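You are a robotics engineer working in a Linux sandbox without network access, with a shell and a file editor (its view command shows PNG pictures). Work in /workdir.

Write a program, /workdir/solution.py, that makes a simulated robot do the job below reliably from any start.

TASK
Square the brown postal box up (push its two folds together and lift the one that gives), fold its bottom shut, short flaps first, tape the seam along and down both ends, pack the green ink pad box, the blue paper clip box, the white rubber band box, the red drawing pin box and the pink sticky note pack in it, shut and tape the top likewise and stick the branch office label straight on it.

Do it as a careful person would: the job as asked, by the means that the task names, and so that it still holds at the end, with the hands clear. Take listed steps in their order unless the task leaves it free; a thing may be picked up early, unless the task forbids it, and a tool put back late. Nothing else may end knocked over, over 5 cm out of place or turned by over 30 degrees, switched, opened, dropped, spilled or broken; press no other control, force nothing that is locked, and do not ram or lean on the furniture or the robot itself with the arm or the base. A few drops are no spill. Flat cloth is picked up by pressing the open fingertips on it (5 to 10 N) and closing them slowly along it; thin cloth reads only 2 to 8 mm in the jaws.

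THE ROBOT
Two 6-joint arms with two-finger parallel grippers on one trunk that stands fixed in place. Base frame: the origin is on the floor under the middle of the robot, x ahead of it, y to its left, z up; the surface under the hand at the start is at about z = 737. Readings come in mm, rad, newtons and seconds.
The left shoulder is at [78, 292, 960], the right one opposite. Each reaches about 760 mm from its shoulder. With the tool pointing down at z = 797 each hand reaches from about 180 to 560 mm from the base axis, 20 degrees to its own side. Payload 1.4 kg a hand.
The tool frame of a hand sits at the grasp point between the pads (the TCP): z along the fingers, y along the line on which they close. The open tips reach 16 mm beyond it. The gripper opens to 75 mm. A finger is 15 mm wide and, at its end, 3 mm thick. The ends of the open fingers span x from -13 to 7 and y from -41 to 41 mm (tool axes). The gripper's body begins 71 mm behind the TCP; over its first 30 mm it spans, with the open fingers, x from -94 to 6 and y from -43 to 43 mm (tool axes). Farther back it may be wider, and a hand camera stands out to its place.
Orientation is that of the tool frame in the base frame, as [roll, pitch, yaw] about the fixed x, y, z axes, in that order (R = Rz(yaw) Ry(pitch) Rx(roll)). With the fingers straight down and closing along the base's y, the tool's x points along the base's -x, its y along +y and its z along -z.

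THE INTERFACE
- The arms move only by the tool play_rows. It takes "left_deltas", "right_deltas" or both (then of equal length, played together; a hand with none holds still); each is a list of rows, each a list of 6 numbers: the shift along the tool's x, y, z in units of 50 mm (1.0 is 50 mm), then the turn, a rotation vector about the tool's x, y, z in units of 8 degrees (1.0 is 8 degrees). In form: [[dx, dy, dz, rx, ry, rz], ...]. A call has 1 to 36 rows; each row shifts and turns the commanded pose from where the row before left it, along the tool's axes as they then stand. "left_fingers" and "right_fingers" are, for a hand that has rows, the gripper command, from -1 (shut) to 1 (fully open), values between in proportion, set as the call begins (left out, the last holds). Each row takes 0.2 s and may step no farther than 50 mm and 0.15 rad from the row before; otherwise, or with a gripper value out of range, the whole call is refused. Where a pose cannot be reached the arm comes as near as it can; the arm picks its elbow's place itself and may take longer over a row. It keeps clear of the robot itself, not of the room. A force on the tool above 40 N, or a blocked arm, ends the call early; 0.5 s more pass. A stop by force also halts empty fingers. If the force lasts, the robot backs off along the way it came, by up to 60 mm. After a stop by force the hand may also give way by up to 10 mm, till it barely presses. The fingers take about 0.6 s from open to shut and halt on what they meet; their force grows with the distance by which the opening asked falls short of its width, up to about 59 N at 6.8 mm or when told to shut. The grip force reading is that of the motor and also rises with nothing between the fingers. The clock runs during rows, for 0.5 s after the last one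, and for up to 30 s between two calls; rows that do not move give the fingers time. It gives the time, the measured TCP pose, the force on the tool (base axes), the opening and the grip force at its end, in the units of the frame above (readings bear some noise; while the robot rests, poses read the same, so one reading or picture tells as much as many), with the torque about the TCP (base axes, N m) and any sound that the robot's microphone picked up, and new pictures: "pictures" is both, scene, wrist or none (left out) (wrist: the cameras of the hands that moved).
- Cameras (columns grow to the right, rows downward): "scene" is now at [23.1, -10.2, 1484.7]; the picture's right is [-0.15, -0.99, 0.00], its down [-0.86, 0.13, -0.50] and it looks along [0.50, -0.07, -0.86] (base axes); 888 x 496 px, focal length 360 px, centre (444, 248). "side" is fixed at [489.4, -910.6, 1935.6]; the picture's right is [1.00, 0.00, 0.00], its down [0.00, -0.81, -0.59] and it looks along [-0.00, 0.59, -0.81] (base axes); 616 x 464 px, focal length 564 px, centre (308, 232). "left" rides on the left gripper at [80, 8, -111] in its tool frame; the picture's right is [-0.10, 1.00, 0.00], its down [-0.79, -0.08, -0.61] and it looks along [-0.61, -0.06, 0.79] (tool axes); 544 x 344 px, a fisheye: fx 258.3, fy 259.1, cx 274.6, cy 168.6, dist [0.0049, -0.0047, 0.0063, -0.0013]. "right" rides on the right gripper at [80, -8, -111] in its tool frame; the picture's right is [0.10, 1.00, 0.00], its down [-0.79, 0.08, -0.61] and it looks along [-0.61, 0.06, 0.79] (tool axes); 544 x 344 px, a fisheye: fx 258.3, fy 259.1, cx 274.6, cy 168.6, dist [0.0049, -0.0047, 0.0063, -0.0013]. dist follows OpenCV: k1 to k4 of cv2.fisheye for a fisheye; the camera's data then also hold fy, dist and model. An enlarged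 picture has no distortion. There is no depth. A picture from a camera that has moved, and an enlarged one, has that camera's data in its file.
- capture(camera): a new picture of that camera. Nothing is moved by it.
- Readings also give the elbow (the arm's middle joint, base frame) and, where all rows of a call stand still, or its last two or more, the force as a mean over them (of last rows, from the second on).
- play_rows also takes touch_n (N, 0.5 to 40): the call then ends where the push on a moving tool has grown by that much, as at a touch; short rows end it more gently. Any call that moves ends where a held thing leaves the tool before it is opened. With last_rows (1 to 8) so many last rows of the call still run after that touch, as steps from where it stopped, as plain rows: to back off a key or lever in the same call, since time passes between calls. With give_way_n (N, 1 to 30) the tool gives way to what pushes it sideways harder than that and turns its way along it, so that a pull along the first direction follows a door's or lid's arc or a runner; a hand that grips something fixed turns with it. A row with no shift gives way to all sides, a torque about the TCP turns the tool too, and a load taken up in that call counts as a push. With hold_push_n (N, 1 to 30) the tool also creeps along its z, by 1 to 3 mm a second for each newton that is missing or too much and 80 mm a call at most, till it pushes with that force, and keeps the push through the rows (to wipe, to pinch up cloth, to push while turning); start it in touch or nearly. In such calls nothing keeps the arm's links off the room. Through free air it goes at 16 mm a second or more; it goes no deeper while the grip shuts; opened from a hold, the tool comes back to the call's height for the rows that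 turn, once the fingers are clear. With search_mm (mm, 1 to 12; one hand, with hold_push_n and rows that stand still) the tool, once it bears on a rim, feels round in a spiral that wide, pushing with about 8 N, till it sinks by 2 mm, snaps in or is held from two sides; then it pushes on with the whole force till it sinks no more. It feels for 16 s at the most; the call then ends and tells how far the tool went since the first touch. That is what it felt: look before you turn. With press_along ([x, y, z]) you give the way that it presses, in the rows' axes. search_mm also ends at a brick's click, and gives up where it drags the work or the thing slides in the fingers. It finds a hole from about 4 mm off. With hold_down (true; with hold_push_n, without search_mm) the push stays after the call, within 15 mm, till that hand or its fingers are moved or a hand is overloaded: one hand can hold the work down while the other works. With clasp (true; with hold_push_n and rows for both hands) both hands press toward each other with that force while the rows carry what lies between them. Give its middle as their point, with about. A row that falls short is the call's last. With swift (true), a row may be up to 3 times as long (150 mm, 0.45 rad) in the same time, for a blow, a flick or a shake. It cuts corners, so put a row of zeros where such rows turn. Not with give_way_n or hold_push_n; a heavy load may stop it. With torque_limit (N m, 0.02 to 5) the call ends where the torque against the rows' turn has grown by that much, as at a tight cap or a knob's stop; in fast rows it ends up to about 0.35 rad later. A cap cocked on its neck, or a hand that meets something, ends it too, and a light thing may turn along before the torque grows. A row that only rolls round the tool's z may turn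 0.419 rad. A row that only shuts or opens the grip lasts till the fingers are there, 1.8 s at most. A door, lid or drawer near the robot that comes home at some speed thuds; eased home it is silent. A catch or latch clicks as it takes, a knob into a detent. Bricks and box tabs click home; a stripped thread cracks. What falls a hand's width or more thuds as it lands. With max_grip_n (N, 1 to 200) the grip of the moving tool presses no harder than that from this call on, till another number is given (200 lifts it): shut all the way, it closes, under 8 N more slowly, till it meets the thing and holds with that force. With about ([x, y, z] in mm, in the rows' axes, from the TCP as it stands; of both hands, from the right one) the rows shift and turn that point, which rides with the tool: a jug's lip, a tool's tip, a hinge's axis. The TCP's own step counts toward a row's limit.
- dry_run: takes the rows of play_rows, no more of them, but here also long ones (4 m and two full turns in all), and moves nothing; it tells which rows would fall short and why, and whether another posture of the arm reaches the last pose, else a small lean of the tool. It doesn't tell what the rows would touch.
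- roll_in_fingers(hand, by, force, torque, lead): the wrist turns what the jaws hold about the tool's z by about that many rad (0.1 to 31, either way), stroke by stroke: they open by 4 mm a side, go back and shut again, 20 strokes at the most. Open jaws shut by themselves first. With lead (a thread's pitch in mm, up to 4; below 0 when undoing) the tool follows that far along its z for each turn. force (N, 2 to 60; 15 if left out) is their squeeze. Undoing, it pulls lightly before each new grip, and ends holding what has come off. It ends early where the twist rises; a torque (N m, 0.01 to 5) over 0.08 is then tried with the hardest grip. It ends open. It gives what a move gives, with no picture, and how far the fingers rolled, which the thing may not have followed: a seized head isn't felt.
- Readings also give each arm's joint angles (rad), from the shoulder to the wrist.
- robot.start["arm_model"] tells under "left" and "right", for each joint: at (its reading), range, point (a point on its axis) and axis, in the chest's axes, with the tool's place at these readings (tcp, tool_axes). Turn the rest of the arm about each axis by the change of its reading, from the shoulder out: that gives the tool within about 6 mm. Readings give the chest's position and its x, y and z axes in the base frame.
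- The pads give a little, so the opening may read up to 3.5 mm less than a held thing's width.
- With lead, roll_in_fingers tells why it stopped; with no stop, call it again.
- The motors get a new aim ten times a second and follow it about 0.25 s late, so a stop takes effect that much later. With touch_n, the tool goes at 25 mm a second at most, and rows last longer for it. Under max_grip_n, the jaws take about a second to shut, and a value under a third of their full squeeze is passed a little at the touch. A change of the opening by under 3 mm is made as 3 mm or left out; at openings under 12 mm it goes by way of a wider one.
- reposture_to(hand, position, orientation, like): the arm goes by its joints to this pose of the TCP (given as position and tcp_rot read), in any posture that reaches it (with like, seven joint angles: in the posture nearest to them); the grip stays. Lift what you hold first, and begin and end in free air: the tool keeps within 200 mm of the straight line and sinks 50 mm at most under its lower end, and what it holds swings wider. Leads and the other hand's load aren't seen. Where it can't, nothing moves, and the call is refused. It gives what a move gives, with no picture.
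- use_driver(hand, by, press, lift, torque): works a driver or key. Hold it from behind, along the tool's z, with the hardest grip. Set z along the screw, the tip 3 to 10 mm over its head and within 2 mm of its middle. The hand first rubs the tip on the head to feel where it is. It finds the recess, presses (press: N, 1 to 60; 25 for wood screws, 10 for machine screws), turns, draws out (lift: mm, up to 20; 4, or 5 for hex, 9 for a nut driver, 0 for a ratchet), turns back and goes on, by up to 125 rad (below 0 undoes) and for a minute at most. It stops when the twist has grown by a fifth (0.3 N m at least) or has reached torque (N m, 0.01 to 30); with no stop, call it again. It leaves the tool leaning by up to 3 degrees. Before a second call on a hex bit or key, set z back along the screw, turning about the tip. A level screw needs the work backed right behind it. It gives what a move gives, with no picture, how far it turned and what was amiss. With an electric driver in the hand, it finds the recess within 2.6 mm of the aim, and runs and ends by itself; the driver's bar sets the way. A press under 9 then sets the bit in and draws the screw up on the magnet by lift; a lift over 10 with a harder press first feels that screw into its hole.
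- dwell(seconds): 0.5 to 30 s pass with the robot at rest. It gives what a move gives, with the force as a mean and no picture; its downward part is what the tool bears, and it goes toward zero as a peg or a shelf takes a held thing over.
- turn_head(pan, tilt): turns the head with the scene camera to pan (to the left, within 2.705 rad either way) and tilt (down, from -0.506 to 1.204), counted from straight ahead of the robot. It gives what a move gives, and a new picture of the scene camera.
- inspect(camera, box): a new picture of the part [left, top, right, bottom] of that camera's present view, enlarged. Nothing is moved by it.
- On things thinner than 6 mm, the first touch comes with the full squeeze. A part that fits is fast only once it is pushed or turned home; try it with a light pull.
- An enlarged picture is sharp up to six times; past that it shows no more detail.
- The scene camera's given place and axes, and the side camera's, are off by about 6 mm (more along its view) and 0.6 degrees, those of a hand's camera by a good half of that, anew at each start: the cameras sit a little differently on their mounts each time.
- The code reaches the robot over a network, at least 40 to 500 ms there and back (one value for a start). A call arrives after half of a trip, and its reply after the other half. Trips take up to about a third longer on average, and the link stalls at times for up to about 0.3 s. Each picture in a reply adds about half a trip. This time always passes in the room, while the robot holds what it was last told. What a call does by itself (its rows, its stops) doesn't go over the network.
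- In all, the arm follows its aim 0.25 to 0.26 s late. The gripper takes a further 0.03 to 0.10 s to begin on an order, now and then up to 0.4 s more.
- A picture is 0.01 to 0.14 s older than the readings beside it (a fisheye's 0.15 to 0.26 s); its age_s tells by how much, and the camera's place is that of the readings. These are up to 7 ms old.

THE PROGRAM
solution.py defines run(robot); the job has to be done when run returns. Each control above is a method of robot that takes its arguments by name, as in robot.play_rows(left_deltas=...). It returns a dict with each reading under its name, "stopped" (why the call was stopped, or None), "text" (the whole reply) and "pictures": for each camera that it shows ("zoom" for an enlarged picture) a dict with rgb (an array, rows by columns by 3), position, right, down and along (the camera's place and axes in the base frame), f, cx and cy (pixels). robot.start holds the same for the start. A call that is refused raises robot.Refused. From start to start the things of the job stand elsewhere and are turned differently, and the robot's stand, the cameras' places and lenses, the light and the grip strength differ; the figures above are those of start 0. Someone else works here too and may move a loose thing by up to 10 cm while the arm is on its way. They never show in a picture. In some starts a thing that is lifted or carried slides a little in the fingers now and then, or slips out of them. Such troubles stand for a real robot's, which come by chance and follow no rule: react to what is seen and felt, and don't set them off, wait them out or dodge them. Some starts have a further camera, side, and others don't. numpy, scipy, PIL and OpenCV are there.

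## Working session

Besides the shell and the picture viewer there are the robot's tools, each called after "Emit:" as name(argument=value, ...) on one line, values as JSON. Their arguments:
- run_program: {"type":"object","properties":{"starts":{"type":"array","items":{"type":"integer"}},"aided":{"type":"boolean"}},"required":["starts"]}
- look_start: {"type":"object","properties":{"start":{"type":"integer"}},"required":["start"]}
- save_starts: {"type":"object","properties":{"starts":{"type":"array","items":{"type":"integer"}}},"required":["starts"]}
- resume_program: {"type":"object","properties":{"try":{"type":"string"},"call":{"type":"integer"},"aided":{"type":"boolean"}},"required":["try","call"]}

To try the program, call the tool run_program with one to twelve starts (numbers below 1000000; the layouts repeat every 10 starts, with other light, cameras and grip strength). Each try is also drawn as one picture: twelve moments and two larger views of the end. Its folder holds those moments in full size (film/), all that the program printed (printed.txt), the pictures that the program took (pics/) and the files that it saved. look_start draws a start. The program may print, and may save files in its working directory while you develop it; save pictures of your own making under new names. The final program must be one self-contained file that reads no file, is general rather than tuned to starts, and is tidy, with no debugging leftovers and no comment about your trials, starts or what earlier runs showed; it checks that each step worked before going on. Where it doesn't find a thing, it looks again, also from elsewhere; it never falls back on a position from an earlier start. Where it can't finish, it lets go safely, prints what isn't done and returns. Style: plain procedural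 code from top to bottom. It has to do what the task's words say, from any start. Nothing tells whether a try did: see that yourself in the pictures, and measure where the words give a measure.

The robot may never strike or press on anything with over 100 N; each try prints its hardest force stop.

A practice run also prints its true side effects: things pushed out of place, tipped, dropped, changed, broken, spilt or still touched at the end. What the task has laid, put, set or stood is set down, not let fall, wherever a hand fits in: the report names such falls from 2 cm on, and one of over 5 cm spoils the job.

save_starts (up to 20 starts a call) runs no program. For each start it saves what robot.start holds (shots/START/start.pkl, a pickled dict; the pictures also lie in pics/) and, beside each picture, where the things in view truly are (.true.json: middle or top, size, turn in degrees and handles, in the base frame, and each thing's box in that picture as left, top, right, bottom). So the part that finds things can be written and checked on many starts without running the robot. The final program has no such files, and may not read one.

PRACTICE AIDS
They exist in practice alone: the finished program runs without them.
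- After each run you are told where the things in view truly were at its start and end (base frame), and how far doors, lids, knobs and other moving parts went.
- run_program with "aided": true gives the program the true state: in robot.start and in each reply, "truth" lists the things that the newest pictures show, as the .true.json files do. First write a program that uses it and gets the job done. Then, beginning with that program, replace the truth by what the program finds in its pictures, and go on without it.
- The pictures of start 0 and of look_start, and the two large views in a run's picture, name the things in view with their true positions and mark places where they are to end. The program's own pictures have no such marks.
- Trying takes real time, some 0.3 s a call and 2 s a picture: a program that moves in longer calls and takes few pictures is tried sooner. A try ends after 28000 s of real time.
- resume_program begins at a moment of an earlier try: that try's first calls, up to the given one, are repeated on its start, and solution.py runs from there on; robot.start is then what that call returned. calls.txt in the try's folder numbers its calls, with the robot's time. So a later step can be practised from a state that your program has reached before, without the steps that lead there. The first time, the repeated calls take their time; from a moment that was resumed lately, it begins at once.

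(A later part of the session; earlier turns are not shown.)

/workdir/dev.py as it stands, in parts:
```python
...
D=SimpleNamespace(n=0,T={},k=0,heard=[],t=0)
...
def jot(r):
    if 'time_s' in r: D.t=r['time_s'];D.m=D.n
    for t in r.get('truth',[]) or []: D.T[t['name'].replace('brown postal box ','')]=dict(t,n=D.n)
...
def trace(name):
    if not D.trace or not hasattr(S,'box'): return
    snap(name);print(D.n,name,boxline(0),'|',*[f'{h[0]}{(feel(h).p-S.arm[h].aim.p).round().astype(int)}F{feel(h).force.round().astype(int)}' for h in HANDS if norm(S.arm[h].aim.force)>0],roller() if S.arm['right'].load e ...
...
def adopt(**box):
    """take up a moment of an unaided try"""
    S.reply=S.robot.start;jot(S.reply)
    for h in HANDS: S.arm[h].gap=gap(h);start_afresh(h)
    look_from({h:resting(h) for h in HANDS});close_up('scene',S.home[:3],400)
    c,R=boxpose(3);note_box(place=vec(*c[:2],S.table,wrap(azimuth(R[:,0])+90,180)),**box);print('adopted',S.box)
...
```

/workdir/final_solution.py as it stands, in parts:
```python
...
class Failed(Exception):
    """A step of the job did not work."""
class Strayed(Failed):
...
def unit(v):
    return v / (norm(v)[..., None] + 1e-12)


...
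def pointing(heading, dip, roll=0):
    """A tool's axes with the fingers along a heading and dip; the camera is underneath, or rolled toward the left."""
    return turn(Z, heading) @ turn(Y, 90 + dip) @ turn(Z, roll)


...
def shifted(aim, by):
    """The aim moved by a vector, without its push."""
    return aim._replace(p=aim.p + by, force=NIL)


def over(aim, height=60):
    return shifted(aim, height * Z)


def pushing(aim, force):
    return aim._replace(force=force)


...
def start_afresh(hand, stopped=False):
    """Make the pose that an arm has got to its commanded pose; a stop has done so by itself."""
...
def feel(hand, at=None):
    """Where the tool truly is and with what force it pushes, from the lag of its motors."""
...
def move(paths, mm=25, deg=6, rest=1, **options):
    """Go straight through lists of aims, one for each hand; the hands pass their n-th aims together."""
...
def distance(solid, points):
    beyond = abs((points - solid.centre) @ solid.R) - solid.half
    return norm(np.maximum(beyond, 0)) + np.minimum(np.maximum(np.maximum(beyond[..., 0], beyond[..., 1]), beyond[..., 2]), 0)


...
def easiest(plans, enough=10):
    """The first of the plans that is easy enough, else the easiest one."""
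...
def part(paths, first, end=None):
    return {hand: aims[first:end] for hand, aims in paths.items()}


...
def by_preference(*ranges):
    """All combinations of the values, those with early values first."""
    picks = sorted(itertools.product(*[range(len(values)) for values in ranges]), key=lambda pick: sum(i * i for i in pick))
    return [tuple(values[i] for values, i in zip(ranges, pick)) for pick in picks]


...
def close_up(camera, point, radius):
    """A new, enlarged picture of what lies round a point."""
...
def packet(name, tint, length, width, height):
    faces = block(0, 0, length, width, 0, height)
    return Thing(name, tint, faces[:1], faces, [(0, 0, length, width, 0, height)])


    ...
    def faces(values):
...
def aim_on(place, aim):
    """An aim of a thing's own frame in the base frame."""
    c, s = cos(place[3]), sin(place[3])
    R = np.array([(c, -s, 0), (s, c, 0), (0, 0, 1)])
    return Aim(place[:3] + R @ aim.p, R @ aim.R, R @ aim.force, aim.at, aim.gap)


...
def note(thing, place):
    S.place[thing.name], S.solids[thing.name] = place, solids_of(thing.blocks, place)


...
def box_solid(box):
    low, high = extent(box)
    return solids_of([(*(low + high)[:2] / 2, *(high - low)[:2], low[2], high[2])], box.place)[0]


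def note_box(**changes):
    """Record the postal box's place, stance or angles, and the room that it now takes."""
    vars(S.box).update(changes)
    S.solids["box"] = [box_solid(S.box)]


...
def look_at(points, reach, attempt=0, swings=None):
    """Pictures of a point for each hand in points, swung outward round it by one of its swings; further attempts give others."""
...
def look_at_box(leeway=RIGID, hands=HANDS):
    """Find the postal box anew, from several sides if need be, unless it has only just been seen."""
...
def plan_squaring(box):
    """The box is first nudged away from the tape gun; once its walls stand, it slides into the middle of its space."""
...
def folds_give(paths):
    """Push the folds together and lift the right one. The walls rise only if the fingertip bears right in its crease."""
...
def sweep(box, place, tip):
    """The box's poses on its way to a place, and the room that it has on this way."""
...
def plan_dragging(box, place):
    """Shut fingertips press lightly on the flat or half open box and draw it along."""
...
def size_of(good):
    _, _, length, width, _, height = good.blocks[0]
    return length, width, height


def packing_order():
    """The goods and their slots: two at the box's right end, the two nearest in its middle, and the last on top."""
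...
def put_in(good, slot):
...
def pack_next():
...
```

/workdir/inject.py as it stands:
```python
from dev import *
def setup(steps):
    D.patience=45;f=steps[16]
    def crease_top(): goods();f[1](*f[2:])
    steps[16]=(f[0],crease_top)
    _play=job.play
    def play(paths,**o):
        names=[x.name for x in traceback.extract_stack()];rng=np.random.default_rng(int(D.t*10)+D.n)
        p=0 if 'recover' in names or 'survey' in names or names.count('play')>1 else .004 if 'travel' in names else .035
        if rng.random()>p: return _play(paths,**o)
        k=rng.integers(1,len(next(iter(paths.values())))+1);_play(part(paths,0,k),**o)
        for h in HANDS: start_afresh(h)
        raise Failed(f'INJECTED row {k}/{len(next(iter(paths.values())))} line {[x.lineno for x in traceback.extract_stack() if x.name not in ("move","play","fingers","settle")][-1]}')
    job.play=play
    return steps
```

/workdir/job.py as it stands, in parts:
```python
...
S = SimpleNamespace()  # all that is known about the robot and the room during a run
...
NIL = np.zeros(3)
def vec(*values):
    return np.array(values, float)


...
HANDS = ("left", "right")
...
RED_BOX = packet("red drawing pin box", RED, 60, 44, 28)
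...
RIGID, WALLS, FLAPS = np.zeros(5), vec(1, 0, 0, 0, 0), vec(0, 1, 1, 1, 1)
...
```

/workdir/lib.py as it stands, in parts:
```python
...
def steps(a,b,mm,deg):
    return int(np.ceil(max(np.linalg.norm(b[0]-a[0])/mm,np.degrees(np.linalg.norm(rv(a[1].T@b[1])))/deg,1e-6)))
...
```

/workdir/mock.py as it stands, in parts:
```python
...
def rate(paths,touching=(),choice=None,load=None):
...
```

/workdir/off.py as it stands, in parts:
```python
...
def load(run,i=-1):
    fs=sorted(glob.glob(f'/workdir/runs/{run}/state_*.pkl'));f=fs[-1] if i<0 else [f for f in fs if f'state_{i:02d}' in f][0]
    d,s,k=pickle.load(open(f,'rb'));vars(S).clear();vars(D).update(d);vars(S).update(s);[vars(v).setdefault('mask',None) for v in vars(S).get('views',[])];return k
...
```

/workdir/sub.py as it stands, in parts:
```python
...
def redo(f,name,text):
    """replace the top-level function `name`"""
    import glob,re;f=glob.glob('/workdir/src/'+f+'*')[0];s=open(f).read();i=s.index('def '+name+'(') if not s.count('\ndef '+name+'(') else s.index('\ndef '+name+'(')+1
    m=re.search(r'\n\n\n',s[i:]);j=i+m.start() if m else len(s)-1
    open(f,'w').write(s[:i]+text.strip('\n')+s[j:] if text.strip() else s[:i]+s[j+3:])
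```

```bash
cd /workdir && cut -c1-170 runs/142_start204/out.txt | head -90
```

```text
resumed /workdir/runs/141_start204/state_01_14_t52.1.pkl
== 1 take_up call 14 t 52.1
adopted namespace(place=array([489.5, 144.3, 744.3,  53. ]), lying=False, lower_flaps=90, angles=array([90.,  0.,  0.,  0.,  0.]))
['pink sticky note pack', 'white rubber band box', 'blue paper clip box', 'red drawing pin box', 'green ink pad box']
[456.  372.8 744.3   0. ]
== 2 pack_next call 17 t 936.6
   box [487 144  53  90   0  -1   1  -1] moved [-3 -1  0] q 0.21  20    true [ 2.4 -2.1  2.3] yaw-0.1 w=89 bb=90 fb=90 lb=89
   find red d [449.4 472.8 745.2 -85.8] m 0.52 q 0.09
   find red d [438.  476.3 747.3  37. ] m 0.46 q 0.03
   find red d [452.8 467.2 747.3 -88.8] m 0.49 q 0.08
   box [486 144  53  90   0  -1   1  -1] moved [-1  0  0] q 0.21  28    true [ 2.6 -2.7  2.3] yaw-0.1 w=89 bb=90 fb=90 lb=89
   find red d [449.5 472.6 744.4 -85.7] m 0.52 q 0.10
   find red d [447.1 484.8 747.2 -77.3] m 0.45 q -0.03
   find red d [453.2 467.1 747.1 -89.5] m 0.48 q 0.08
== 3 pack_next call 33 t 980.4
   box [486 144  53  90   0  -1   1  -2] moved [0 0 0] q 0.21  36    true [ 2.6 -2.6  2.3] yaw-0.0 w=89 bb=90 fb=90 lb=89
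   find green [465.  529.  753.4  12.8] m 0.61 q 0.36
   stays [-0.2  1.  -1.1 -0.8] q 0.44
   gap 50.4
   down [ 5.  0. 21.] [-3.8 -1.7  0.5] [ 1.7 -0.2 -3.4]
52 in [ 2.6 -2.6  2.1] yaw-0.0 w=89 bb=90 fb=90 rb=89 | l[-4 -2  1]F[ 2  0 -3] 
   box [486 144  53  90   0  -1   1  -1] moved [0 0 0] q 0.21  56    true [ 2.3 -2.6  2.3] yaw-0.1 w=89 bb=90 fb=90 lb=89 rb=89
== end call 55 t 1028.1
```

```bash
cd /workdir && sed -n 75,170p src/70_tape.py; sed -n 120,140p src/80_label.py; grep -n "find\|look_for\|stances" mock.py stress.py inject.py | cut -c1-220
```

```text
def free_place(near):
    """A place for the gun in the hand, as near to this one as the other things now allow."""
    places = [near + vec(x, y, 0, spin) for x, y, spin in by_preference(*[(0, 12, -12, 26, -26)] * 2, (0, 10, -10, 20, -20))]
    return easiest((Plan(gun_room(place, S.arm["right"].load.grip), {}, place) for place in places), enough=-3).choice


def check_feeder():
    """The label's feeder stands next to the gun; see whether it has been moved."""
    last = S.place[LABEL.name]
    place = find(LABEL, [S.view["right"], close_up("scene", last[:3], 240)], last[:3], 130)
    if place is not None:
        note(LABEL, place)


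def fetch(thing, hand):
    """Draw a thing toward a hand's shoulder, with slanting jaws shut lightly on it."""
    place, (x, y, _, width, bottom, _) = S.place[thing.name], thing.blocks[0]

    def plan(heading, dip, roll, swing):
        here = aim_on(place, Aim(vec(x, y, bottom + 12), turn(X, roll) @ pointing(heading, dip), NIL, TIP, width + 23))
        pull = 80 * level(azimuth(SHOULDER[hand] - here.p) + swing)
        there, body = shifted(here, pull), spot_on(place, np.vstack(thing.faces)) + pull
        way = [over(here), here] + [opened(here, 0)] * 6 + [opened(there, 0)] + [there] * 3 + [over(there)]
        room = min(room_round(body, (thing.name, "board")), within_table([there.p]) + 30)
        return Plan(min(rate({hand: way}, (thing.name, "board", "table")).ease, max(room, -3)), {hand: way}, pull)
    rolls = (0, 20, -20, 38, -38) if thing is GUN else (0, 10, -10)
    _, paths, pull = feasible(easiest(itertools.starmap(plan, by_preference((0, 180), (58, 70), rolls, (0, 35, -35)))))
    travel(starts(paths))
    move(part(paths, 1), mm=10, max_grip_n=10)
    note(thing, place + np.r_[pull, 0])


def bring_in_reach(thing, hand, grip):
    """Find a thing, and fetch it if it has come to lie too far off for a grip; returns its place."""
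    for _ in range(4):
        look_for(thing, hand)
        aim = aim_on(S.place[thing.name], grip)
        if joints_for(hand, [aim])[1][0] > -6:
            return S.place[thing.name]
        if thing is LABEL or norm((aim.p - SHOULDER[hand])[:2]) < 400:
            break
        fetch(thing, hand)
    raise Failed(f"the {thing.name} lies out of this grip's reach")


def reach_for(thing, hand, grip, back):
    """Take a hand to where its way to a grip on a thing begins, and see that the thing has stayed where it was."""
    planned = S.place[thing.name]
    for _ in range(2):
        expected = bring_in_reach(thing, hand, grip)
        if norm(expected - planned) > 20:
            raise Failed(f"the {thing.name} has been moved")
        views = look_from({hand: aim_on(expected, shifted(grip, back))})
        place, _, quality = fit(views, lambda _: np.array([thing.faces]), expected, vec(20, 20, 3, 10), 600)
        print("   stays", place - expected, "q %.2f" % quality)  # DEV
        if quality > 0.22 and norm(place - expected) < 7:
            note(thing, expected + 0.7 * (place - expected))
            break
    return aim_on(S.place[thing.name], grip)


def take_gun(grip):
    aim = reach_for(GUN, "right", grip, 70 * Z)
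    check_feeder()
    if not S.gun_taken:  # if it has been shifted meanwhile, it goes back near both of its places
        shift = S.place[GUN.name] - S.gun_home
        S.gun_home, S.gun_taken = S.place[GUN.name] - shift * 25 / max(norm(shift[:2]), 50), True
    move({"right": [over(aim, 30), aim]}, mm=15)
    settle("right")
    fingers("right", 0, max_grip_n=200)
    print("   gun gap", gap("right"))  # DEV
    if not 16 < gap("right") < 27:
        move({"right": [aim, over(aim)]})
        raise Failed("the fingers missed the tape gun's handle")
    S.arm["right"].load = gun_load(grip)
    del S.solids[GUN.name]


def set_down(hand, place):
    """Lower what a hand holds on to a place just below, and leave it there."""
    thing, grip = S.arm[hand].load[:2]
    aim = opened(aim_on(place, grip), 0)
    move({hand: [over(aim, 12), aim]}, mm=8)
    S.arm[hand].load = None
    note(thing, place)
    move({hand: [aim, opened(aim, grip.gap)]}, rest=2)
    move({hand: [over(opened(aim, grip.gap))]})


def put_back(hand):
    thing, grip = S.arm[hand].load[:2]
    if grip is WORKING_GRIP:
        look_at_gun()
    place = free_place(S.gun_rest) if thing is GUN else S.place[thing.name]
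    droop = max(0, -(S.arm[hand].load.balls[:, :3] @ grip.R[2]).min())
        move({"left": [over(pressing, 0), pressing]}, mm=10)
    move({"right": way[4:5]}, rest=2)
    move({"right": way[5:]}, mm=7)
    move({"left": [over(S.arm["left"].aim, rise) for rise in (0, 40)]})


def check_label():
    """See that the label lies straight on the box; returns its place."""
    for attempt in range(3):
        centre = spot_on(label_place(S.box), LABEL_HEIGHT * Z)
        views = look_at({hand: centre for hand in HANDS}, 300, attempt) + [close_up("scene", centre, 220)]
        place = find(LABEL, views, label_place(S.box)[:3], 70) if fit_box(views, RIGID) else None
        trace("labelled")  # DEV
        if place is not None and abs(wrap(place[3] - S.box.place[3], 90)) < 10:
            return place
    raise Failed("the label is not seen to lie straight on the box")


def press_label():
    place = check_label()
    dabs = (dabbing(place, pointing(*pose), 7, 4) for pose in by_preference((-30, -60, 0, -90), (65, 55, 42, 30)))
mock.py:33:job.look_from=lambda g,pace=1:(job.travel({**{h:resting(h) for h in HANDS if not S.arm[h].load},**g}),[0]*len(g))[1];job.fit_box=lambda v,l,*a:(l[0]>50 and note_box(angles=90*WALLS) or l[1]==6 and S.strip_laid
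mock.py:39:    T=truth(n);vars(S).clear();S.table=T['green ink pad box']['centre'][2]-19;S.place={};S.box_seen=0;S.heard='';S.rubbing=None;S.squeeze=18;S.strip_laid=False;S.setbacks=0;S.stances=[];S.random=np.random.defa
stress.py:5:    n,i=rng.integers(10),rng.choice(steps);at(n,i);S.strip_laid=False;S.setbacks=0;S.stances=[];p0=S.box.place;M.rows=M.calls=0;M.r={};M.touch=[];M.nobox=True;M.was={h:75 for h in HANDS}
```

```bash
cd /workdir && ./ed <<'EOF'
sub('55','''def find(thing, views, near, reach, rise=3):
    """The place of a thing within reach of a point on its ground, or None if the pictures do not show it."""
''','''def tinted_place(thing, views, near, reach):
    """How well a thing's tint fills its outline within reach of a point on its ground, and where; None if it does so nowhere."""
''')
sub('55','''            best, guess = match.max(), np.r_[grid.reshape(-1, 3)[match.argmax()], yaw]
    if guess is None:
''','''            best, guess = match.max(), np.r_[grid.reshape(-1, 3)[match.argmax()], yaw]
    return best, guess


def fit_thing(thing, views, guess, leeway, tries):
    return fit(views, lambda values: np.array([thing.faces]), guess, leeway, tries)


def find(thing, views, near, reach, rise=3):
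    """The place of a thing within reach of a point on its ground, or None if the pictures do not show it."""
    best, guess = tinted_place(thing, views, near, reach)
    if guess is None:
''')
sub('55','''[guess + (0, 0, 0, 90)] * (thing in GOODS)''','''[guess + (0, 0, 0, 90)] * is_good(thing)''')
sub('55','''fits = [fit(chosen, lambda values: np.array([thing.faces]), guess,''','''fits = [fit_thing(thing, chosen, guess,''')
sub('55','''    return place if quality > max(0.12, 0.075 / best) else None''','''    lenience = 0.04 * max(0, S.setbacks - 2) * is_good(thing)  # one that has fallen may lie aslant
    return place if quality > max(0.12, 0.075 / best) - lenience else None''')
sub('55','''BOARD_HEIGHT / 2 * (thing in GOODS)''','''BOARD_HEIGHT / 2 * is_good(thing)''')
sub('55','''if known and thing in GOODS else (ground + BOARD_HEIGHT * Z * (thing in GOODS), 680)''','''if known and is_good(thing) else (ground + BOARD_HEIGHT * Z * is_good(thing), 680)''')
sub('55','''LABEL = Thing("branch office label", WHITE, LABEL_FACES, LABEL_FACES, [FEEDER, STICKY_END])

''','''LABEL = Thing("branch office label", WHITE, LABEL_FACES, LABEL_FACES, [FEEDER, STICKY_END])


def is_good(thing):
    return any(thing.name == good.name for good in GOODS)

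''')
sub('70','''fit(views, lambda _: np.array([thing.faces]), expected,''','''fit_thing(thing, views, expected,''')
redo('75','packed','''def look_for_fallen(good):
    """Find a good that has left the fingers, on whichever face it has come to lie. Returns it in that shape and its place, if it shows."""
    length, width, height = sorted(size_of(good), reverse=True)
    shapes = [packet(good.name, good.tint, *size) for size in ((length, width, height), (length, height, width), (width, height, length))]
    near, found = S.place[good.name][:3], (good, None)
    for attempt in range(3):
        views = look_at({"left": near + 40 * Z}, 290, attempt) + [close_up("scene", near, 240)]
        guess = tinted_place(good, views, near, 130 + 60 * attempt)[1]
        if guess is not None:
            views += look_at({"left": guess[:3] + 40 * Z}, 250, 1 + attempt % 2)
            match, guess = tinted_place(good, views, guess[:3] + 18 * Z, 40)
        if guess is not None:
            fits = [(fit_thing(shape, views, guess, vec(25, 25, 23, 90), 5000), shape) for shape in shapes]
            (place, _, quality), shape = max(fits, key=lambda pair: pair[0].support)
            print("   fallen", size_of(shape), place, "m %.2f" % match, *["%.0f q %.2f" % pair[0][1:] for pair in fits])  # DEV
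            if quality > 0.075 / match:
                return shape, place
            if match > 0.35:
                found = shape, place
    return found


def packed():
    """Whether the next good is in the box. If it has left the fingers near the rim or beside the box, it is looked for."""
    def depth():
        return -distance(box_solid(S.box), np.r_[S.place[good.name][:2], S.table + 70])
    good, slot = S.packing[0]
    look_at_box(8 * FLAPS, hands=("left",))
    if good.name not in S.solids and depth() < 25:
        good, place = look_for_fallen(good)
        if place is None:
            return depth() > -100  # so near to the box, only its walls can hide it
        S.packing[0] = good, slot
        note(good, place)
    return depth() > 0
''')
redo('75','pack_next','''def pack_next():
    name = S.packing[0][0].name
    if not packed():
        put_in(*S.packing[0])
    if not packed():
        raise Failed(f"the {name} lies beside the box")
    S.solids.pop(name, None)
    del S.packing[0]
''')
sub('75','''    """Whether the left fingers have a good, which may have come to lie on its side."""
    return min(abs(gap("left") + 1 - size) for size in size_of(good)[1:]) < 4.5''','''    """Whether the left fingers have a good, by any pair of its faces."""
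    return min(abs(gap("left") + 1 - size) for size in sorted(size_of(good))[:2]) < 4.5''')
EOF
cat > t_fall.py <<'EOF'
from off import *
import time
load('142_start204',2)
P=[pickle.load(open(f,'rb')) for f in sorted(glob.glob('runs/142_start204/find_*'))]
print(D.T['red drawing pin box'],S.table)
for a,b in ((0,1),(1,2),(2,0),(3,5)):
    seq=iter([P[a][1][:1],P[b][1][:1]]*3)
    job.look_at=lambda *k:list(next(seq));job.close_up=lambda *k:P[a][1][1]
    t=time.time();r=job.look_for_fallen(RED_BOX);print(size_of(r[0]),r[1],time.time()-t)
    seq=iter([P[a][1][:1],P[b][1][:1]]*3);S.place[GREEN_BOX.name][2]=S.table
    t=time.time();r=job.look_for_fallen(GREEN_BOX);print(size_of(r[0]),r[1],time.time()-t)
EOF
python3 t_fall.py
```

```text
{'name': 'red drawing pin box', 'centre': [449.0, 465.0, 776.0], 'size': [44.0, 60.0, 28.0], 'yaw': 8.0, 'tilt': 90, 'foot_top_z': [754.0, 798.0], 'n': 18} 744.2758938406924
   fallen (60, 28, 44) [446.4 466.  752.8 -88.9] m 0.59 265 q 0.14 755 q 0.37 259 q 0.12
(60, 28, 44) [446.4 466.  752.8 -88.9] 3.9955477714538574
   fallen (84, 52, 22) [465.6 530.  753.3  13.3] m 0.48 669 q 0.31 161 q 0.06 -9 q -0.00
(84, 52, 22) [465.6 530.  753.3  13.3] 3.8357393741607666
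   fallen (60, 28, 44) [446.  466.3 752.4 -89.8] m 0.56 324 q 0.18 793 q 0.40 318 q 0.15
(60, 28, 44) [446.  466.3 752.4 -89.8] 3.56583571434021
   fallen (84, 52, 22) [465.2 529.3 753.3  13.3] m 0.51 706 q 0.33 239 q 0.09 117 q 0.04
(84, 52, 22) [465.2 529.3 753.3  13.3] 3.6848392486572266
   fallen (60, 28, 44) [446.5 465.9 753.  -89. ] m 0.59 370 q 0.17 910 q 0.42 366 q 0.17
(60, 28, 44) [446.5 465.9 753.  -89. ] 3.629176616668701
   fallen (84, 52, 22) [465.5 529.3 753.5  13.3] m 0.56 897 q 0.35 151 q 0.06 116 q 0.04
(84, 52, 22) [465.5 529.3 753.5  13.3] 3.7996842861175537
   fallen (60, 28, 44) [446.6 465.7 753.  -89.3] m 0.59 232 q 0.11 928 q 0.43 382 q 0.18
(60, 28, 44) [446.6 465.7 753.  -89.3] 4.11041784286499
   fallen (84, 52, 22) [465.4 529.4 753.4  13.4] m 0.55 919 q 0.36 150 q 0.06 107 q 0.04
(84, 52, 22) [465.4 529.4 753.4  13.4] 3.8778958320617676
```

```bash
cd /workdir && ./ed <<'EOF'
sub('60','''def fold_past_square(paths):
    """The card springs back, so the walls are taken well past square before they are let go."""
    left, right = paths["left"][-1], paths["right"]
    trace("35")  # DEV
    move(part(paths, 5, 8), mm=14)
    move(part(paths, 8, 9), mm=14)
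    trace("98")  # DEV
''','''def walls_stand(paths):
    """Raise the walls upright. If the right fingertip leaves its crease, it cannot hold the box alone, so they are lowered again."""
    for first, end in ((5, 8), (8, 9)):
        move(part(paths, first, end), mm=14)
        trace(f"up{end}")  # DEV
        if feel("right").p[2] < paths["right"][end - 1].p[2] - 12:
            move({hand: aims[end - 2:1:-1] for hand, aims in paths.items()}, mm=12)
            return False
    return True


def fold_past_square(paths):
    """The card springs back, so the walls are taken well past square before they are let go."""
    left, right = paths["left"][-1], paths["right"]
''')
sub('60','''        if borne and folds_give(paths):''','''        if borne and folds_give(paths) and walls_stand(paths):''')
redo('62','plan_dragging','''def plan_dragging(box, place):
    """Shut fingertips press lightly on the flat or half open box, whose walls give a little, and draw it along."""
    def plan(heading, dip, hand, near):
        touch, press = [Aim(vec(-near, 85 - 150 * cos(angle), 7 + 150 * sin(angle)), pointing(SIDE[hand] * heading, dip), NIL, TIP, 0)
                        for angle in (box.angles[0], max(box.angles[0] - 12, 1))]
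        here, there = [[aim_on(end, aim) for aim in (over(touch, 40), touch, pushing(press, -5 * Z))] for end in (box.place, place)]
        pulling = pushing(there[2], there[2].force + 2 * unit(there[2].p - here[2].p))
        return rate({hand: here + [pulling] + there[1::-1]}, ("box", "table"))
    plan = easiest(itertools.starmap(plan, by_preference((20, -20, 60), (80, 75), HANDS, (0, 35, 100 * (box.angles[0] < 6)))))
    return plan._replace(ease=min(plan.ease, sweep(box, place, 0)[1]))
''')
EOF
cat mock.py | cut -c1-260; cat mocks.sh
```

```text
"""kinematic mock of the whole job on the true layouts: python3 mock.py [-v] layouts..."""
from off import *
import json,io
V='-v' in sys.argv
def truth(n):
    T={}
    for m in(n,n+10,n+20,n+30):
        for f in glob.glob(f'/workdir/shots/{m}/pics/*.true.json'):
            j=json.load(open(f))
            for t in (j if isinstance(j,list) else j['things']): T.setdefault(t['name'].replace('brown postal box ',''),t)
    return T
LAY={0:(417,-60,-99,359,-502,-75),1:(568,119,-65,605,-331,-74),2:(469,143,-76,580,-300,-52),3:(478,71,-102,406,-366,-100),4:(556,168,-80,691,-254,-83),5:(402,53,-83,471,-401,-57),6:(457,-46,-87,492,-503,-90),7:(441,-59,-105,344,-509,-75),8:(458,-89,-111,320,-4
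M=SimpleNamespace()
def why(covers):
    r={'arms':between(*covers['left'],*covers['right']).min()}
    for h,(c,ra) in covers.items():
        r[h[0]+'self']=between(c[:,:10],ra[:10],c[:,14:],ra[14:]).min()
        for n in S.solids:
            k=slice(4,23) if n=='box' or n in M.touch else slice(4,None)
            for so in S.solids[n]:
                if n=='box' and M.nobox: continue
                r[h[0]+':'+n[:6]]=min(r.get(h[0]+':'+n[:6],99),(distance(so,c[:,k])-ra[k]).min())
    return r
def play(paths,**o):
    S.heard+='rip';M.rows+=max(map(len,paths.values()))+3.5;M.calls+=1;S.reply=[];cov={}
    for h in HANDS:
        a=paths.get(h,[S.arm[h].aim]);q,m=joints_for(h,a);cov[h]=cover(h,q,[x.gap for x in a])
        i=m.argmin();j=np.minimum(q[i]-JOINT_MIN,JOINT_MAX-q[i]);k=h[0]+(f'q{j.argmin()+1}' if j.min()<=m[i] else 'reach');M.r[k]=min(M.r.get(k,99),m[i])
        S.arm[h].q,S.arm[h].aim=q[-1],a[-1]
        if a[-1].gap is not None: M.was[h]=S.arm[h].gap or M.was[h];S.arm[h].gap=a[-1].gap
    for k,v in why(cov).items(): M.r[k]=min(M.r.get(k,99),v)
job.play=play;job.settle=lambda *a,**k:None;job.feel=lambda h,at=None:S.arm[h].aim;job.close_up=lambda *a:None
job.look_from=lambda g,pace=1:(job.travel({**{h:resting(h) for h in HANDS if not S.arm[h].load},**g}),[0]*len(g))[1];job.fit_box=lambda v,l,*a:(l[0]>50 and note_box(angles=90*WALLS) or l[1]==6 and S.strip_laid and note_box(angles=90*(WALLS+FLAPS)),True)[1];job
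off_fit=job.fit;job.fit=lambda v,s,g,*a:Fit(g,1,1);D.trace=False;job.gap=lambda h:3 if M.was[h] in(44,36) else 21.8 if h=='right' else M.was[h]-20
for name in ('bare_stretches','check_tape','check_packed','check_label','check_feeder'): setattr(job,name,lambda *a,**k:None)
job.line_up=lambda v:[[[aim_on(S.box.place+vec(0,0,middle(S.box)+47.3,0),a) for a in l] for l in h] for h in (FIRST_HALF,SECOND_HALF)]
job.look_at_gun=lambda:np.zeros(4);job.whiteness=lambda *a:1;job.check_label=lambda:label_place(S.box)
def setup(n):
    T=truth(n);vars(S).clear();S.table=T['green ink pad box']['centre'][2]-19;S.place={};S.box_seen=0;S.heard='';S.rubbing=None;S.squeeze=18;S.strip_laid=False;S.setbacks=0;S.stances=[];S.random=np.random.default_rng(0);S.reply=1;L=LAY[n];M.was={h:75 for h in 
    S.solids={"robot": solids_of([PLATFORM, MAST], np.zeros(4))}
    S.arm={h:SimpleNamespace(error=USUAL_ERROR,load=None,gap=75,heading=np.zeros(6),q=vec(*SURVEY[-1])) for h in HANDS}
    for h in HANDS: p=posture(h,S.arm[h].q);S.arm[h].aim=Aim(p.p,p.R,at=NIL)
    for g in GOODS: t=T[g.name];job.note(g,vec(*t['centre'][:2],S.table+8,wrap(t['yaw']+90,180)))
    G={0:(357,-327,-9),1:(577,-171,13),4:(603,-110,15),6:(447,-336,2),8:(382,-359,-10),9:(448,-388,-5)}.get(n,(*spot_on(vec(*L[:2],0,L[2]+90),vec(0,-280,0))[:2],L[2]+90));t=T.get('red tape gun',dict(centre=G,yaw=G[2]));job.note(GUN,vec(*t['centre'][:2],S.table
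    c=vec(*L[:2],S.table,L[2]+90);S.box=SimpleNamespace(place=np.r_[spot_on(c,75*Y),c[3]],lying=True,lower_flaps=0,angles=2*WALLS);note_box()
    note_board()
    S.solids['card']=solids_of([(300,0,200,460,0,100),(340,0,200,460,0,200),(380,0,200,460,0,290)],c);note_homes()
class E(float):
    def __repr__(s): return '%d%s'%(max(s,-99),s.why)
    def __add__(s,o): return mk(float(s)+o,s.why)
def mk(v,w): e=E(v);e.why=w;return e
_rate=job.rate
def rate(paths,touching=(),choice=None,load=None):
    P=_rate(paths,touching,choice,load);r={};cov={}
    for h,a in paths.items():
        q,m=joints_for(h,a);i=m.argmin();j=np.minimum(q[i]-JOINT_MIN,JOINT_MAX-q[i]);k=j.argmin()
        r[h[0]+(f'q{k+1}'+'-+'[int(q[i,k]>(JOINT_MIN+JOINT_MAX)[k]/2)] if j.min()<=m[i] else 'reach')+f'@{i}']=m[i]-1
        if P.ease<-15 and m.min()<-15: break
        cov[h]=c,ra=cover(h,q,[x.gap for x in a],load if h=='right' else None)
        def put(n,v): r[f'{h[0]}:{n}@{v.argmin()}']=v.min()
        put('self',between(c[:,:10],ra[:10],c[:,14:],ra[14:]));c,ra=c[:,4:],ra[4:]
        for n in S.solids:
            if n not in touching: put(n[:3],np.min([(distance(s,c)-ra).min(1) for s in S.solids[n]],0))
        put('table',(c[...,2]-ra-S.table)[:,ra>(9 if 'table' in touching else 0)].min(1))
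    if len(cov)==2: put('arms',between(*cov['left'],*cov['right']))
    return P._replace(ease=mk(P.ease,min(r,key=r.get)))
job.rate=rate
def room(box,poses):
    low,high=extent(box);B=np.array([c+((low+high)/2+LATTICE*(high-low)/2-middle(box)*Z)@R.T for c,R in poses]);b=B[-1]
    r={n[:4]:min(distance(s,B).min() for s in S.solids[n])-5 for n in S.solids if n!='box'};r['edge']=within_table(b[[0,4,30,34,-35,-31,-5,-1]])+45
    k=min(r,key=r.get);return mk(r[k],k)
job.box_room=room
def boxat(x,y,yaw,lower=0,angles=90*WALLS): return SimpleNamespace(place=vec(x,y,S.table,yaw),lying=False,lower_flaps=lower,angles=angles)
def at(n,i): vars(S).clear();vars(S).update(pickle.load(open(f'/tmp/m_{n}_{i}.pkl','rb')))
def bare():
    for n in list(S.solids):
        if n!='robot': del S.solids[n]
if __name__=='__main__':
  for n in [int(a) for a in sys.argv[1:] if a!='-v'] or range(10):
    setup(n);M.rows=M.calls=0;print('L',n,S.home.round());t0=time.time()
    for i,(name,fn,*a) in list(enumerate(STEPS))[1:]:
        pickle.dump(vars(S),open(f'/tmp/m_{n}_{i}.pkl','wb'));M.r={};M.touch=[GUN.name] if 'gun' in fn.__name__ or 'tape' in fn.__name__ else [];M.nobox=any(k in fn.__name__ for k in('pack','fold_','square','stand','overt','set_for','turn_f','turn_b','tape'));
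        try:
            with contextlib.redirect_stdout(io.StringIO()) as o: fn(*a)
        except Failed as e: err='FAILED '+str(e)[:20]+' @'+','.join(f.name for f in traceback.extract_tb(e.__traceback__)[2:-1])+' '
        err+=' '.join(dict.fromkeys(l.split()[-1] for l in o.getvalue().split('\n') if 'ease' in l))
        low={k:int(v) for k,v in M.r.items() if v<-2.9 and not ('pack_n' in fn.__name__ and k[2:5] in 'pin whi blu red gre')}
        if V or low or err: print(f'  {i} {fn.__name__} {(S.box.place-S.home)[[0,1,3]].round().astype(int)} {time.time()-t:.0f}s',low or '',err)
        if 'FAILED' in err: break
    print(f'  sim {M.rows*.2:.0f}s calls {M.calls} cpu {time.time()-t0:.0f}s')
#!/bin/bash
cd /workdir; echo ${@:-0 1 2 3 4 5 6 7 8 9} | tr ' ' '\n' | OMP_NUM_THREADS=1 OPENBLAS_NUM_THREADS=1 xargs -P2 -I{} sh -c 'python3 mock.py $V {} > /tmp/mock_{}.txt 2>&1'
for n in ${@:-0 1 2 3 4 5 6 7 8 9}; do grep -v ' pack .*} $' /tmp/mock_$n.txt | grep -v '^    \|^  File' | grep -v "s {'lself': -2} $" | awk '!/pack_next/||!s[$NF]++' | grep -v ' square_up\|  sim '; done
```

```bash
cd /workdir && ./mocks.sh 6 4 | grep "FAILED\|^L\|Error"; cat > exp.py <<'EOF'
from dev import *
STATE='138_start206/state_01*'
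def setup(steps):
    D.patience=6
    def take_up():
        paths=plan_squaring(S.box).paths
        S.reply=S.robot.start;jot(S.reply)
        for h in HANDS: S.arm[h].gap=0;start_afresh(h)
        move(part(paths,8,9));trace('at');note_box(angles=35*WALLS)
        move({hand: aims[7:1:-1] for hand, aims in paths.items()}, mm=12);trace('down')
        move({hand: [shifted(aims[1], NIL), aims[0]] for hand, aims in paths.items()}, mm=12);trace('off')
    return steps[:1]+[('t',take_up)]+steps[1:3]
EOF
```

```text
L 6 [457. -46. 742.   3.]
L 4 [556. 168. 730.  10.]
```

Emit:
resume_program(try="137_start206", call=34, aided=true)

```text
start 206: the program ran to its end; ended at 244 s after 68 calls; force stops 0; side effects: none; picture: runs/143_start206/film.png
truly, at the start (base frame, mm): green ink pad box middle [482.0, 236.0, 759.0], turned 87.0 degrees; brown postal box inside top [413.0, 27.0, 819.0], turned -87.0 degrees; blue paper clip box middle [592.0, 231.0, 761.0], turned 87.0 degrees; white rubber band box middle [418.0, 329.0, 763.0], turned 87.0 degrees; red drawing pin box middle [600.0, 321.0, 762.0], turned 87.0 degrees; pink sticky note pack middle [512.0, 325.0, 764.0], turned 87.0 degrees; branch office label middle [492.0, -503.0, 816.0], turned -90.0 degrees; brown postal box back bottom flap middle [377.0, -125.0, 751.0], turned to 0.0 degrees (shut 90.0, open 0.0); brown postal box right bottom flap middle [383.0, -160.0, 745.0], turned to -0.0 degrees (shut 90.0, open 0.0); brown postal box back wall middle [461.0, -120.0, 751.0], turned to 178.0 degrees (shut 90.0, open 0.0); brown postal box front bottom flap middle [369.0, 25.0, 742.0], turned to 0.0 degrees (shut 90.0, open 0.0); brown postal box right wall middle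 [463.0, -156.0, 745.0], turned to 2.0 degrees (shut 90.0, open 0.0); brown postal box left bottom flap middle [371.0, 60.0, 749.0], turned to 0.0 degrees (shut 90.0, open 0.0); brown postal box left wall middle [451.0, 64.0, 749.0], turned to 2.0 degrees (shut 90.0, open 0.0); brown postal box back top flap middle [545.0, -116.0, 751.0], turned to 0.0 degrees (shut 90.0, open 0.0); brown postal box right top flap middle [543.0, -151.0, 745.0], turned to -0.0 degrees (shut 90.0, open 0.0)
truly, at the end (base frame, mm): brown postal box middle [364.0, -13.0, 862.0], turned -82.0 degrees; green ink pad box middle [482.0, 236.0, 759.0], turned 87.0 degrees; brown postal box inside top [440.0, -2.0, 901.0], turned -82.0 degrees; blue paper clip box middle [592.0, 231.0, 761.0], turned 87.0 degrees; white rubber band box middle [418.0, 329.0, 763.0], turned 87.0 degrees; red drawing pin box middle [600.0, 321.0, 762.0], turned 87.0 degrees; pink sticky note pack middle [512.0, 325.0, 764.0], turned 87.0 degrees; branch office label middle [492.0, -503.0, 816.0], turned -90.0 degrees; brown postal box front bottom flap middle [364.0, -13.0, 946.0], turned to 0.1 degrees (shut 90.0, open 0.0); brown postal box left bottom flap middle [425.0, 98.0, 942.0], turned to 0.0 degrees (shut 90.0, open 0.0); brown postal box right bottom flap middle [456.0, -123.0, 942.0], turned to -0.0 degrees (shut 90.0, open 0.0); brown postal box left wall middle [425.0, 98.0, 862.0], turned to 81.9 degrees (shut 90.0, open 0.0); brown postal box back bottom flap middle [516.0, -12.0, 946.0], turned to 1.3 degrees (shut 90.0, open 0.0); brown postal box right wall middle [456.0, -123.0, 862.0], turned to 81.9 degrees (shut 90.0, open 0.0); brown postal box back wall middle [517.0, -12.0, 862.0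], turned to 98.1 degrees (shut 90.0, open 0.0); brown postal box front top flap middle [364.0, -13.0, 778.0], turned to 1.4 degrees (shut 90.0, open 0.0)
truly, parts that move: brown postal box back bottom flap turns from 90 (shut) to 0 (open) degrees: 0 at the start, -13.1 to 1.3 on the way, 1.3 at the end; brown postal box right bottom flap turns from 90 (shut) to 0 (open) degrees: -0 at the start, -0 to -0 on the way, -0 at the end; brown postal box back wall turns from 90 (shut) to 0 (open) degrees: 178 at the start, 45 to 178 on the way, 98.1 at the end; brown postal box front bottom flap turns from 90 (shut) to 0 (open) degrees: 0 at the start, 0 to 0.1 on the way, 0.1 at the end; brown postal box right wall turns from 90 (shut) to 0 (open) degrees: 2 at the start, 2 to 135 on the way, 81.9 at the end; brown postal box left bottom flap turns from 90 (shut) to 0 (open) degrees: 0 at the start, 0 to 0 on the way, 0 at the end; brown postal box left wall turns from 90 (shut) to 0 (open) degrees: 2 at the start, 2 to 135 on the way, 81.9 at the end; brown postal box back top flap turns from 90 (shut) to 0 (open) degrees: 0 at the start, -0.1 to 0 on the way, -0.1 at the end
```

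```bash
cd /workdir && cut -c1-170 runs/143_start206/out.txt | head -90
```

```text
resumed /workdir/runs/138_start206/state_01_14_t47.1.pkl
== 1 take_up call 14 t 47.1
18 at [  7.2 -82.1   8.3] yaw-0.4 TILT3 w=96 | l[-4 -2 -1]F[ 0 -1  2] r[ -6 -16 -39]F[ 0  2 -3] 
20 down [ -6.6 -52.1  14.2] yaw+0.2 TILT6 w=78 | l[-16 -51  24]F[ 0 -5  0] r[-28  76  39]F[ 2  6 -5] 
22 off [  8.3 -11.4   3. ] yaw-0.8 w=36 | 
== 2 square_up call 21 t 124.4
   box [452  21   2  36   0   0   0   0] moved [  4 -10  -1] q 0.24  24    true [ 4.4 -1.3  3. ] yaw+0.0 w=36
   box [452  22   2  36   0   0   0   0] moved [0 1 0] q 0.22  26    true [ 4.7 -2.2  3. ] yaw+0.2 w=36
   rise [-0.6  0. ]
   offset span 352.8 [0.8 0.1 0.6] [-3.   1.  -6.5] [-2.9  3.4  0.4]
   height 116.3 span 139.3 [-9.4  8.4 -8.9] [-0.3  1.   0.8]
40 up8 [  0.9 -19.6   8.1] yaw-1.3 TILT3 w=88 | l[ -5 -14  -1]F[-1  0  4] r[-13  -1 -20]F[ 0  3 -1] 
   box [451   7   2  42   0   0   0   0] moved [ -2 -15   0] q 0.24  44    true [ 4.3 -2.1  3.2] yaw+0.1 w=42
   box [450   7   2  42   0   0   0   0] moved [0 0 0] q 0.20  46    true [ 4.7 -2.   3.2] yaw+0.3 w=42
   rise [-0.5  0. ]
   offset span 352.5 [ 0.3 -0.2 -0.4] [-1.  -2.9 -7.2] [-4.5  5.3  0.3]
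   height 132.5 span 151.6 [-0.8  2.2 -1.6] [-0.6  3.3 -2.5]
63 up8 [ 3.9 -0.1  4. ] yaw-0.5 w=82 | l[-6  3 -9]F[ 0 -4  1] r[-2  8  4]F[ 0  2 -5] 
65 up9 [  5.4 -66.2   4.7] yaw+0.7 w=95 | l[-8 11 -7]F[ 1 -5 -1] r[2 5 5]F[ -1   1 -12] 
67 alone [5.5 9.8 3.1] yaw+0.6 w=95 | r[2 6 5]F[ -1   1 -12] 
69 over [  0.3 -34.7   2.8] yaw-1.1 w=135 | r[ -5 -21   0]F[  2   7 -22] 
   box [ 453 -101    1   84    0    0    0    0] moved [ -1 -33  -1] q 0.26  72    true [ 4.6 -0.5  3.2] yaw+0.2 w=84
== 3 stand_up call 71 t 213.2
   box [ 452 -102    1   84    0    0    0    0] moved [-1 -1  0] q 0.30  74    true [5.3 0.2 3.2] yaw+0.1 w=84
78 raised [-11.6  98.7  47.4] yaw+7.4 w=81 | l[6 0 2]F[-1  0 -2] 
   box [436 -11   8  83   0   0   0   0] moved [8 0 0] q 0.27  82    true [5.4 8.8 3.3] yaw+0.5 w=81
== end call 81 t 244.1
```

```bash
cd /workdir && ./ed <<'EOF'
sub('62','for angle in (box.angles[0], max(box.angles[0] - 12, 1))]','for angle in (box.angles[0], 1)]')
sub('62','"""Shut fingertips press lightly on the flat or half open box, whose walls give a little, and draw it along."""','"""Shut fingertips press the lying box flat and draw it along."""')
sub('62','''    else:
        move(part(paths, 1), mm=9)
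''','''    else:
        move(part(paths, 1), mm=9)
        S.stances[0].angles = np.minimum(S.box.angles, 12)
''')
EOF
./mocks.sh 6 | grep "FAILED\|^L\|Error"; cat > exp.py <<'EOF'
from dev import *
STATE='138_start206/state_01*'
def setup(steps):
    D.patience=6
    def take_up():
        S.reply=S.robot.start;jot(S.reply)
        for h in HANDS: S.arm[h].gap=0;start_afresh(h)
        note_box(angles=90*WALLS,place=S.box.place-vec(0,75,0,0))
    return steps[:1]+[('t',take_up)]+steps[1:2]
EOF
```

```text
L 6 [457. -46. 742.   3.]
```

Emit:
resume_program(try="137_start206", call=37, aided=true)

```text
start 206: the program ran to its end; ended at 200 s after 37 calls; force stops 0; side effects: none; picture: runs/144_start206/film.png
truly, at the start (base frame, mm): green ink pad box middle [482.0, 236.0, 759.0], turned 87.0 degrees; brown postal box inside top [413.0, 27.0, 819.0], turned -87.0 degrees; blue paper clip box middle [592.0, 231.0, 761.0], turned 87.0 degrees; white rubber band box middle [418.0, 329.0, 763.0], turned 87.0 degrees; red drawing pin box middle [600.0, 321.0, 762.0], turned 87.0 degrees; pink sticky note pack middle [512.0, 325.0, 764.0], turned 87.0 degrees; branch office label middle [492.0, -503.0, 816.0], turned -90.0 degrees; brown postal box back bottom flap middle [377.0, -125.0, 751.0], turned to 0.0 degrees (shut 90.0, open 0.0); brown postal box right bottom flap middle [383.0, -160.0, 745.0], turned to -0.0 degrees (shut 90.0, open 0.0); brown postal box back wall middle [461.0, -120.0, 751.0], turned to 178.0 degrees (shut 90.0, open 0.0); brown postal box front bottom flap middle [369.0, 25.0, 742.0], turned to 0.0 degrees (shut 90.0, open 0.0); brown postal box right wall middle [463.0, -156.0, 745.0], turned to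 2.0 degrees (shut 90.0, open 0.0); brown postal box left bottom flap middle [371.0, 60.0, 749.0], turned to 0.0 degrees (shut 90.0, open 0.0); brown postal box left wall middle [451.0, 64.0, 749.0], turned to 2.0 degrees (shut 90.0, open 0.0); brown postal box back top flap middle [545.0, -116.0, 751.0], turned to 0.0 degrees (shut 90.0, open 0.0); brown postal box right top flap middle [543.0, -151.0, 745.0], turned to -0.0 degrees (shut 90.0, open 0.0)
truly, at the end (base frame, mm): brown postal box middle [448.0, -65.0, 742.0], turned -91.0 degrees; green ink pad box middle [482.0, 236.0, 759.0], turned 87.0 degrees; brown postal box inside top [408.0, -65.0, 819.0], turned -91.0 degrees; blue paper clip box middle [592.0, 231.0, 761.0], turned 87.0 degrees; white rubber band box middle [418.0, 329.0, 763.0], turned 87.0 degrees; red drawing pin box middle [600.0, 321.0, 762.0], turned 87.0 degrees; pink sticky note pack middle [512.0, 325.0, 764.0], turned 87.0 degrees; branch office label middle [492.0, -503.0, 816.0], turned -90.0 degrees; brown postal box back bottom flap middle [363.0, -77.0, 895.0], turned to 0.1 degrees (shut 90.0, open 0.0); brown postal box back wall middle [447.0, -79.0, 895.0], turned to 95.3 degrees (shut 90.0, open 0.0); brown postal box left bottom flap middle [369.0, 41.0, 819.0], turned to 0.1 degrees (shut 90.0, open 0.0); brown postal box right bottom flap middle [365.0, -182.0, 818.0], turned to -0.0 degrees (shut 90.0, open 0.0); brown postal box left wall middle [449.0, 40.0, 819.0], turned to 84.7 degrees (shut 90.0, open 0.0); brown postal box back top flap middle [531.0, -80.0, 895.0], turned to 0.1 degrees (shut 90.0, open 0.0); brown postal box right wall middle [445.0, -184.0, 819.0], turned to 84.7 degrees (shut 90.0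, open 0.0); brown postal box left top flap middle [529.0, 38.0, 819.0], turned to 0.0 degrees (shut 90.0, open 0.0)
truly, parts that move: brown postal box back bottom flap turns from 90 (shut) to 0 (open) degrees: 0 at the start, 0 to 0.1 on the way, 0.1 at the end; brown postal box right bottom flap turns from 90 (shut) to 0 (open) degrees: -0 at the start, -0 to -0 on the way, -0 at the end; brown postal box back wall turns from 90 (shut) to 0 (open) degrees: 178 at the start, 45 to 178 on the way, 95.3 at the end; brown postal box front bottom flap turns from 90 (shut) to 0 (open) degrees: 0 at the start, 0 to 0.2 on the way, 0.2 at the end; brown postal box right wall turns from 90 (shut) to 0 (open) degrees: 2 at the start, 2 to 135 on the way, 84.7 at the end; brown postal box left bottom flap turns from 90 (shut) to 0 (open) degrees: 0 at the start, 0 to 0.1 on the way, 0.1 at the end; brown postal box left wall turns from 90 (shut) to 0 (open) degrees: 2 at the start, 2 to 135 on the way, 84.7 at the end; brown postal box back top flap turns from 90 (shut) to 0 (open) degrees: 0 at the start, 0 to 0.1 on the way, 0.1 at the end
```

```bash
cd /workdir && cut -c1-170 runs/144_start206/out.txt | head -90
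```

```text
resumed /workdir/runs/138_start206/state_01_14_t47.1.pkl
== 1 take_up call 14 t 47.1
== 2 square_up call 16 t 123.8
   box [459  66  -2  42   0   0   0   0] moved [ 11 110  -5] q 0.10  18    true [ 20.4 121.5   2.8] yaw-4.4 w=37
   box [457  81  -2  36   0   0   0   0] moved [  9 125  -4] q 0.27  20    true [ 5.1 -2.3  2.8] yaw+0.1 w=37
   box [458  82  -2  36   0   0   0   0] moved [0 1 0] q 0.21  22    true [ 4.6 -3.   2.8] yaw+0.3 w=37
   box [446  46  -1   7   0   0   0   0] moved [2 0 1] q 0.20  26    true [ 4.3 -1.2  2.6] yaw+0.1 w=6
   box [445  46   0   7   0   0   0   0] moved [-1  1  0] q 0.17  28    true [ 5.2 -1.8  2.6] yaw-0.1 w=6
   rise [-0.8  0. ]
   offset span 365.2 [ 0.9 -0.   0.7] [-1.9  7.5  0.2] [-2.3  3.3 -0.1]
   height 102.9 span 149.7 [ 1.1 16.5 15.6] [ 0.4 11.8 -7.5]
42 up8 [ 5.3 -6.1  6.2] yaw-0.6 TILT2 w=86 | l[-1 -2 -4]F[-1 -4  3] r[ 0 10  6]F[ 0  3 -7] 
44 up9 [  5.9 -66.4   5.7] yaw+1.3 TILT2 w=96 | l[-5 11 -6]F[ 1 -6 -2] r[3 7 7]F[ -1   1 -12] 
46 alone [ 5.8 10.7  2.7] yaw+1.3 w=95 | r[3 7 7]F[ -1   1 -12] 
48 over [  1.7 -33.5   2.5] yaw-0.5 w=135 | r[ -5 -19   2]F[  1   7 -23] 
   box [443 -66  -1  85   0   0   0   0] moved [ -2 -36  -1] q 0.26  51    true [4.6 0.5 3. ] yaw+0.2 w=84
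== end call 50 t 199.8
```

```bash
cd /workdir && ./ed <<'EOF'
sub('62','np.minimum(S.box.angles, 12)','np.minimum(S.box.angles, 7)')
EOF
cat > exp.py <<'EOF'
from dev import *
STATE='141_start204/state_01*'
def setup(steps):
    D.patience=6
    def take_up():
        adopt(lying=False,lower_flaps=90,angles=90*WALLS)
        S.packing=packing_order();print([g.name for g,_ in S.packing])
        for g,_ in S.packing[:3]: S.solids.pop(g.name);S.place[g.name]=S.box.place
        del S.packing[:3];S.solids.pop(RED_BOX.name);S.place[RED_BOX.name]=np.r_[S.robot.start['left_position'][:2],S.table,0];print(S.place[RED_BOX.name])
    return steps[:1]+[('t',take_up)]+steps[14:16]+[('g',goods)]
EOF
```

```text
(no output)
```

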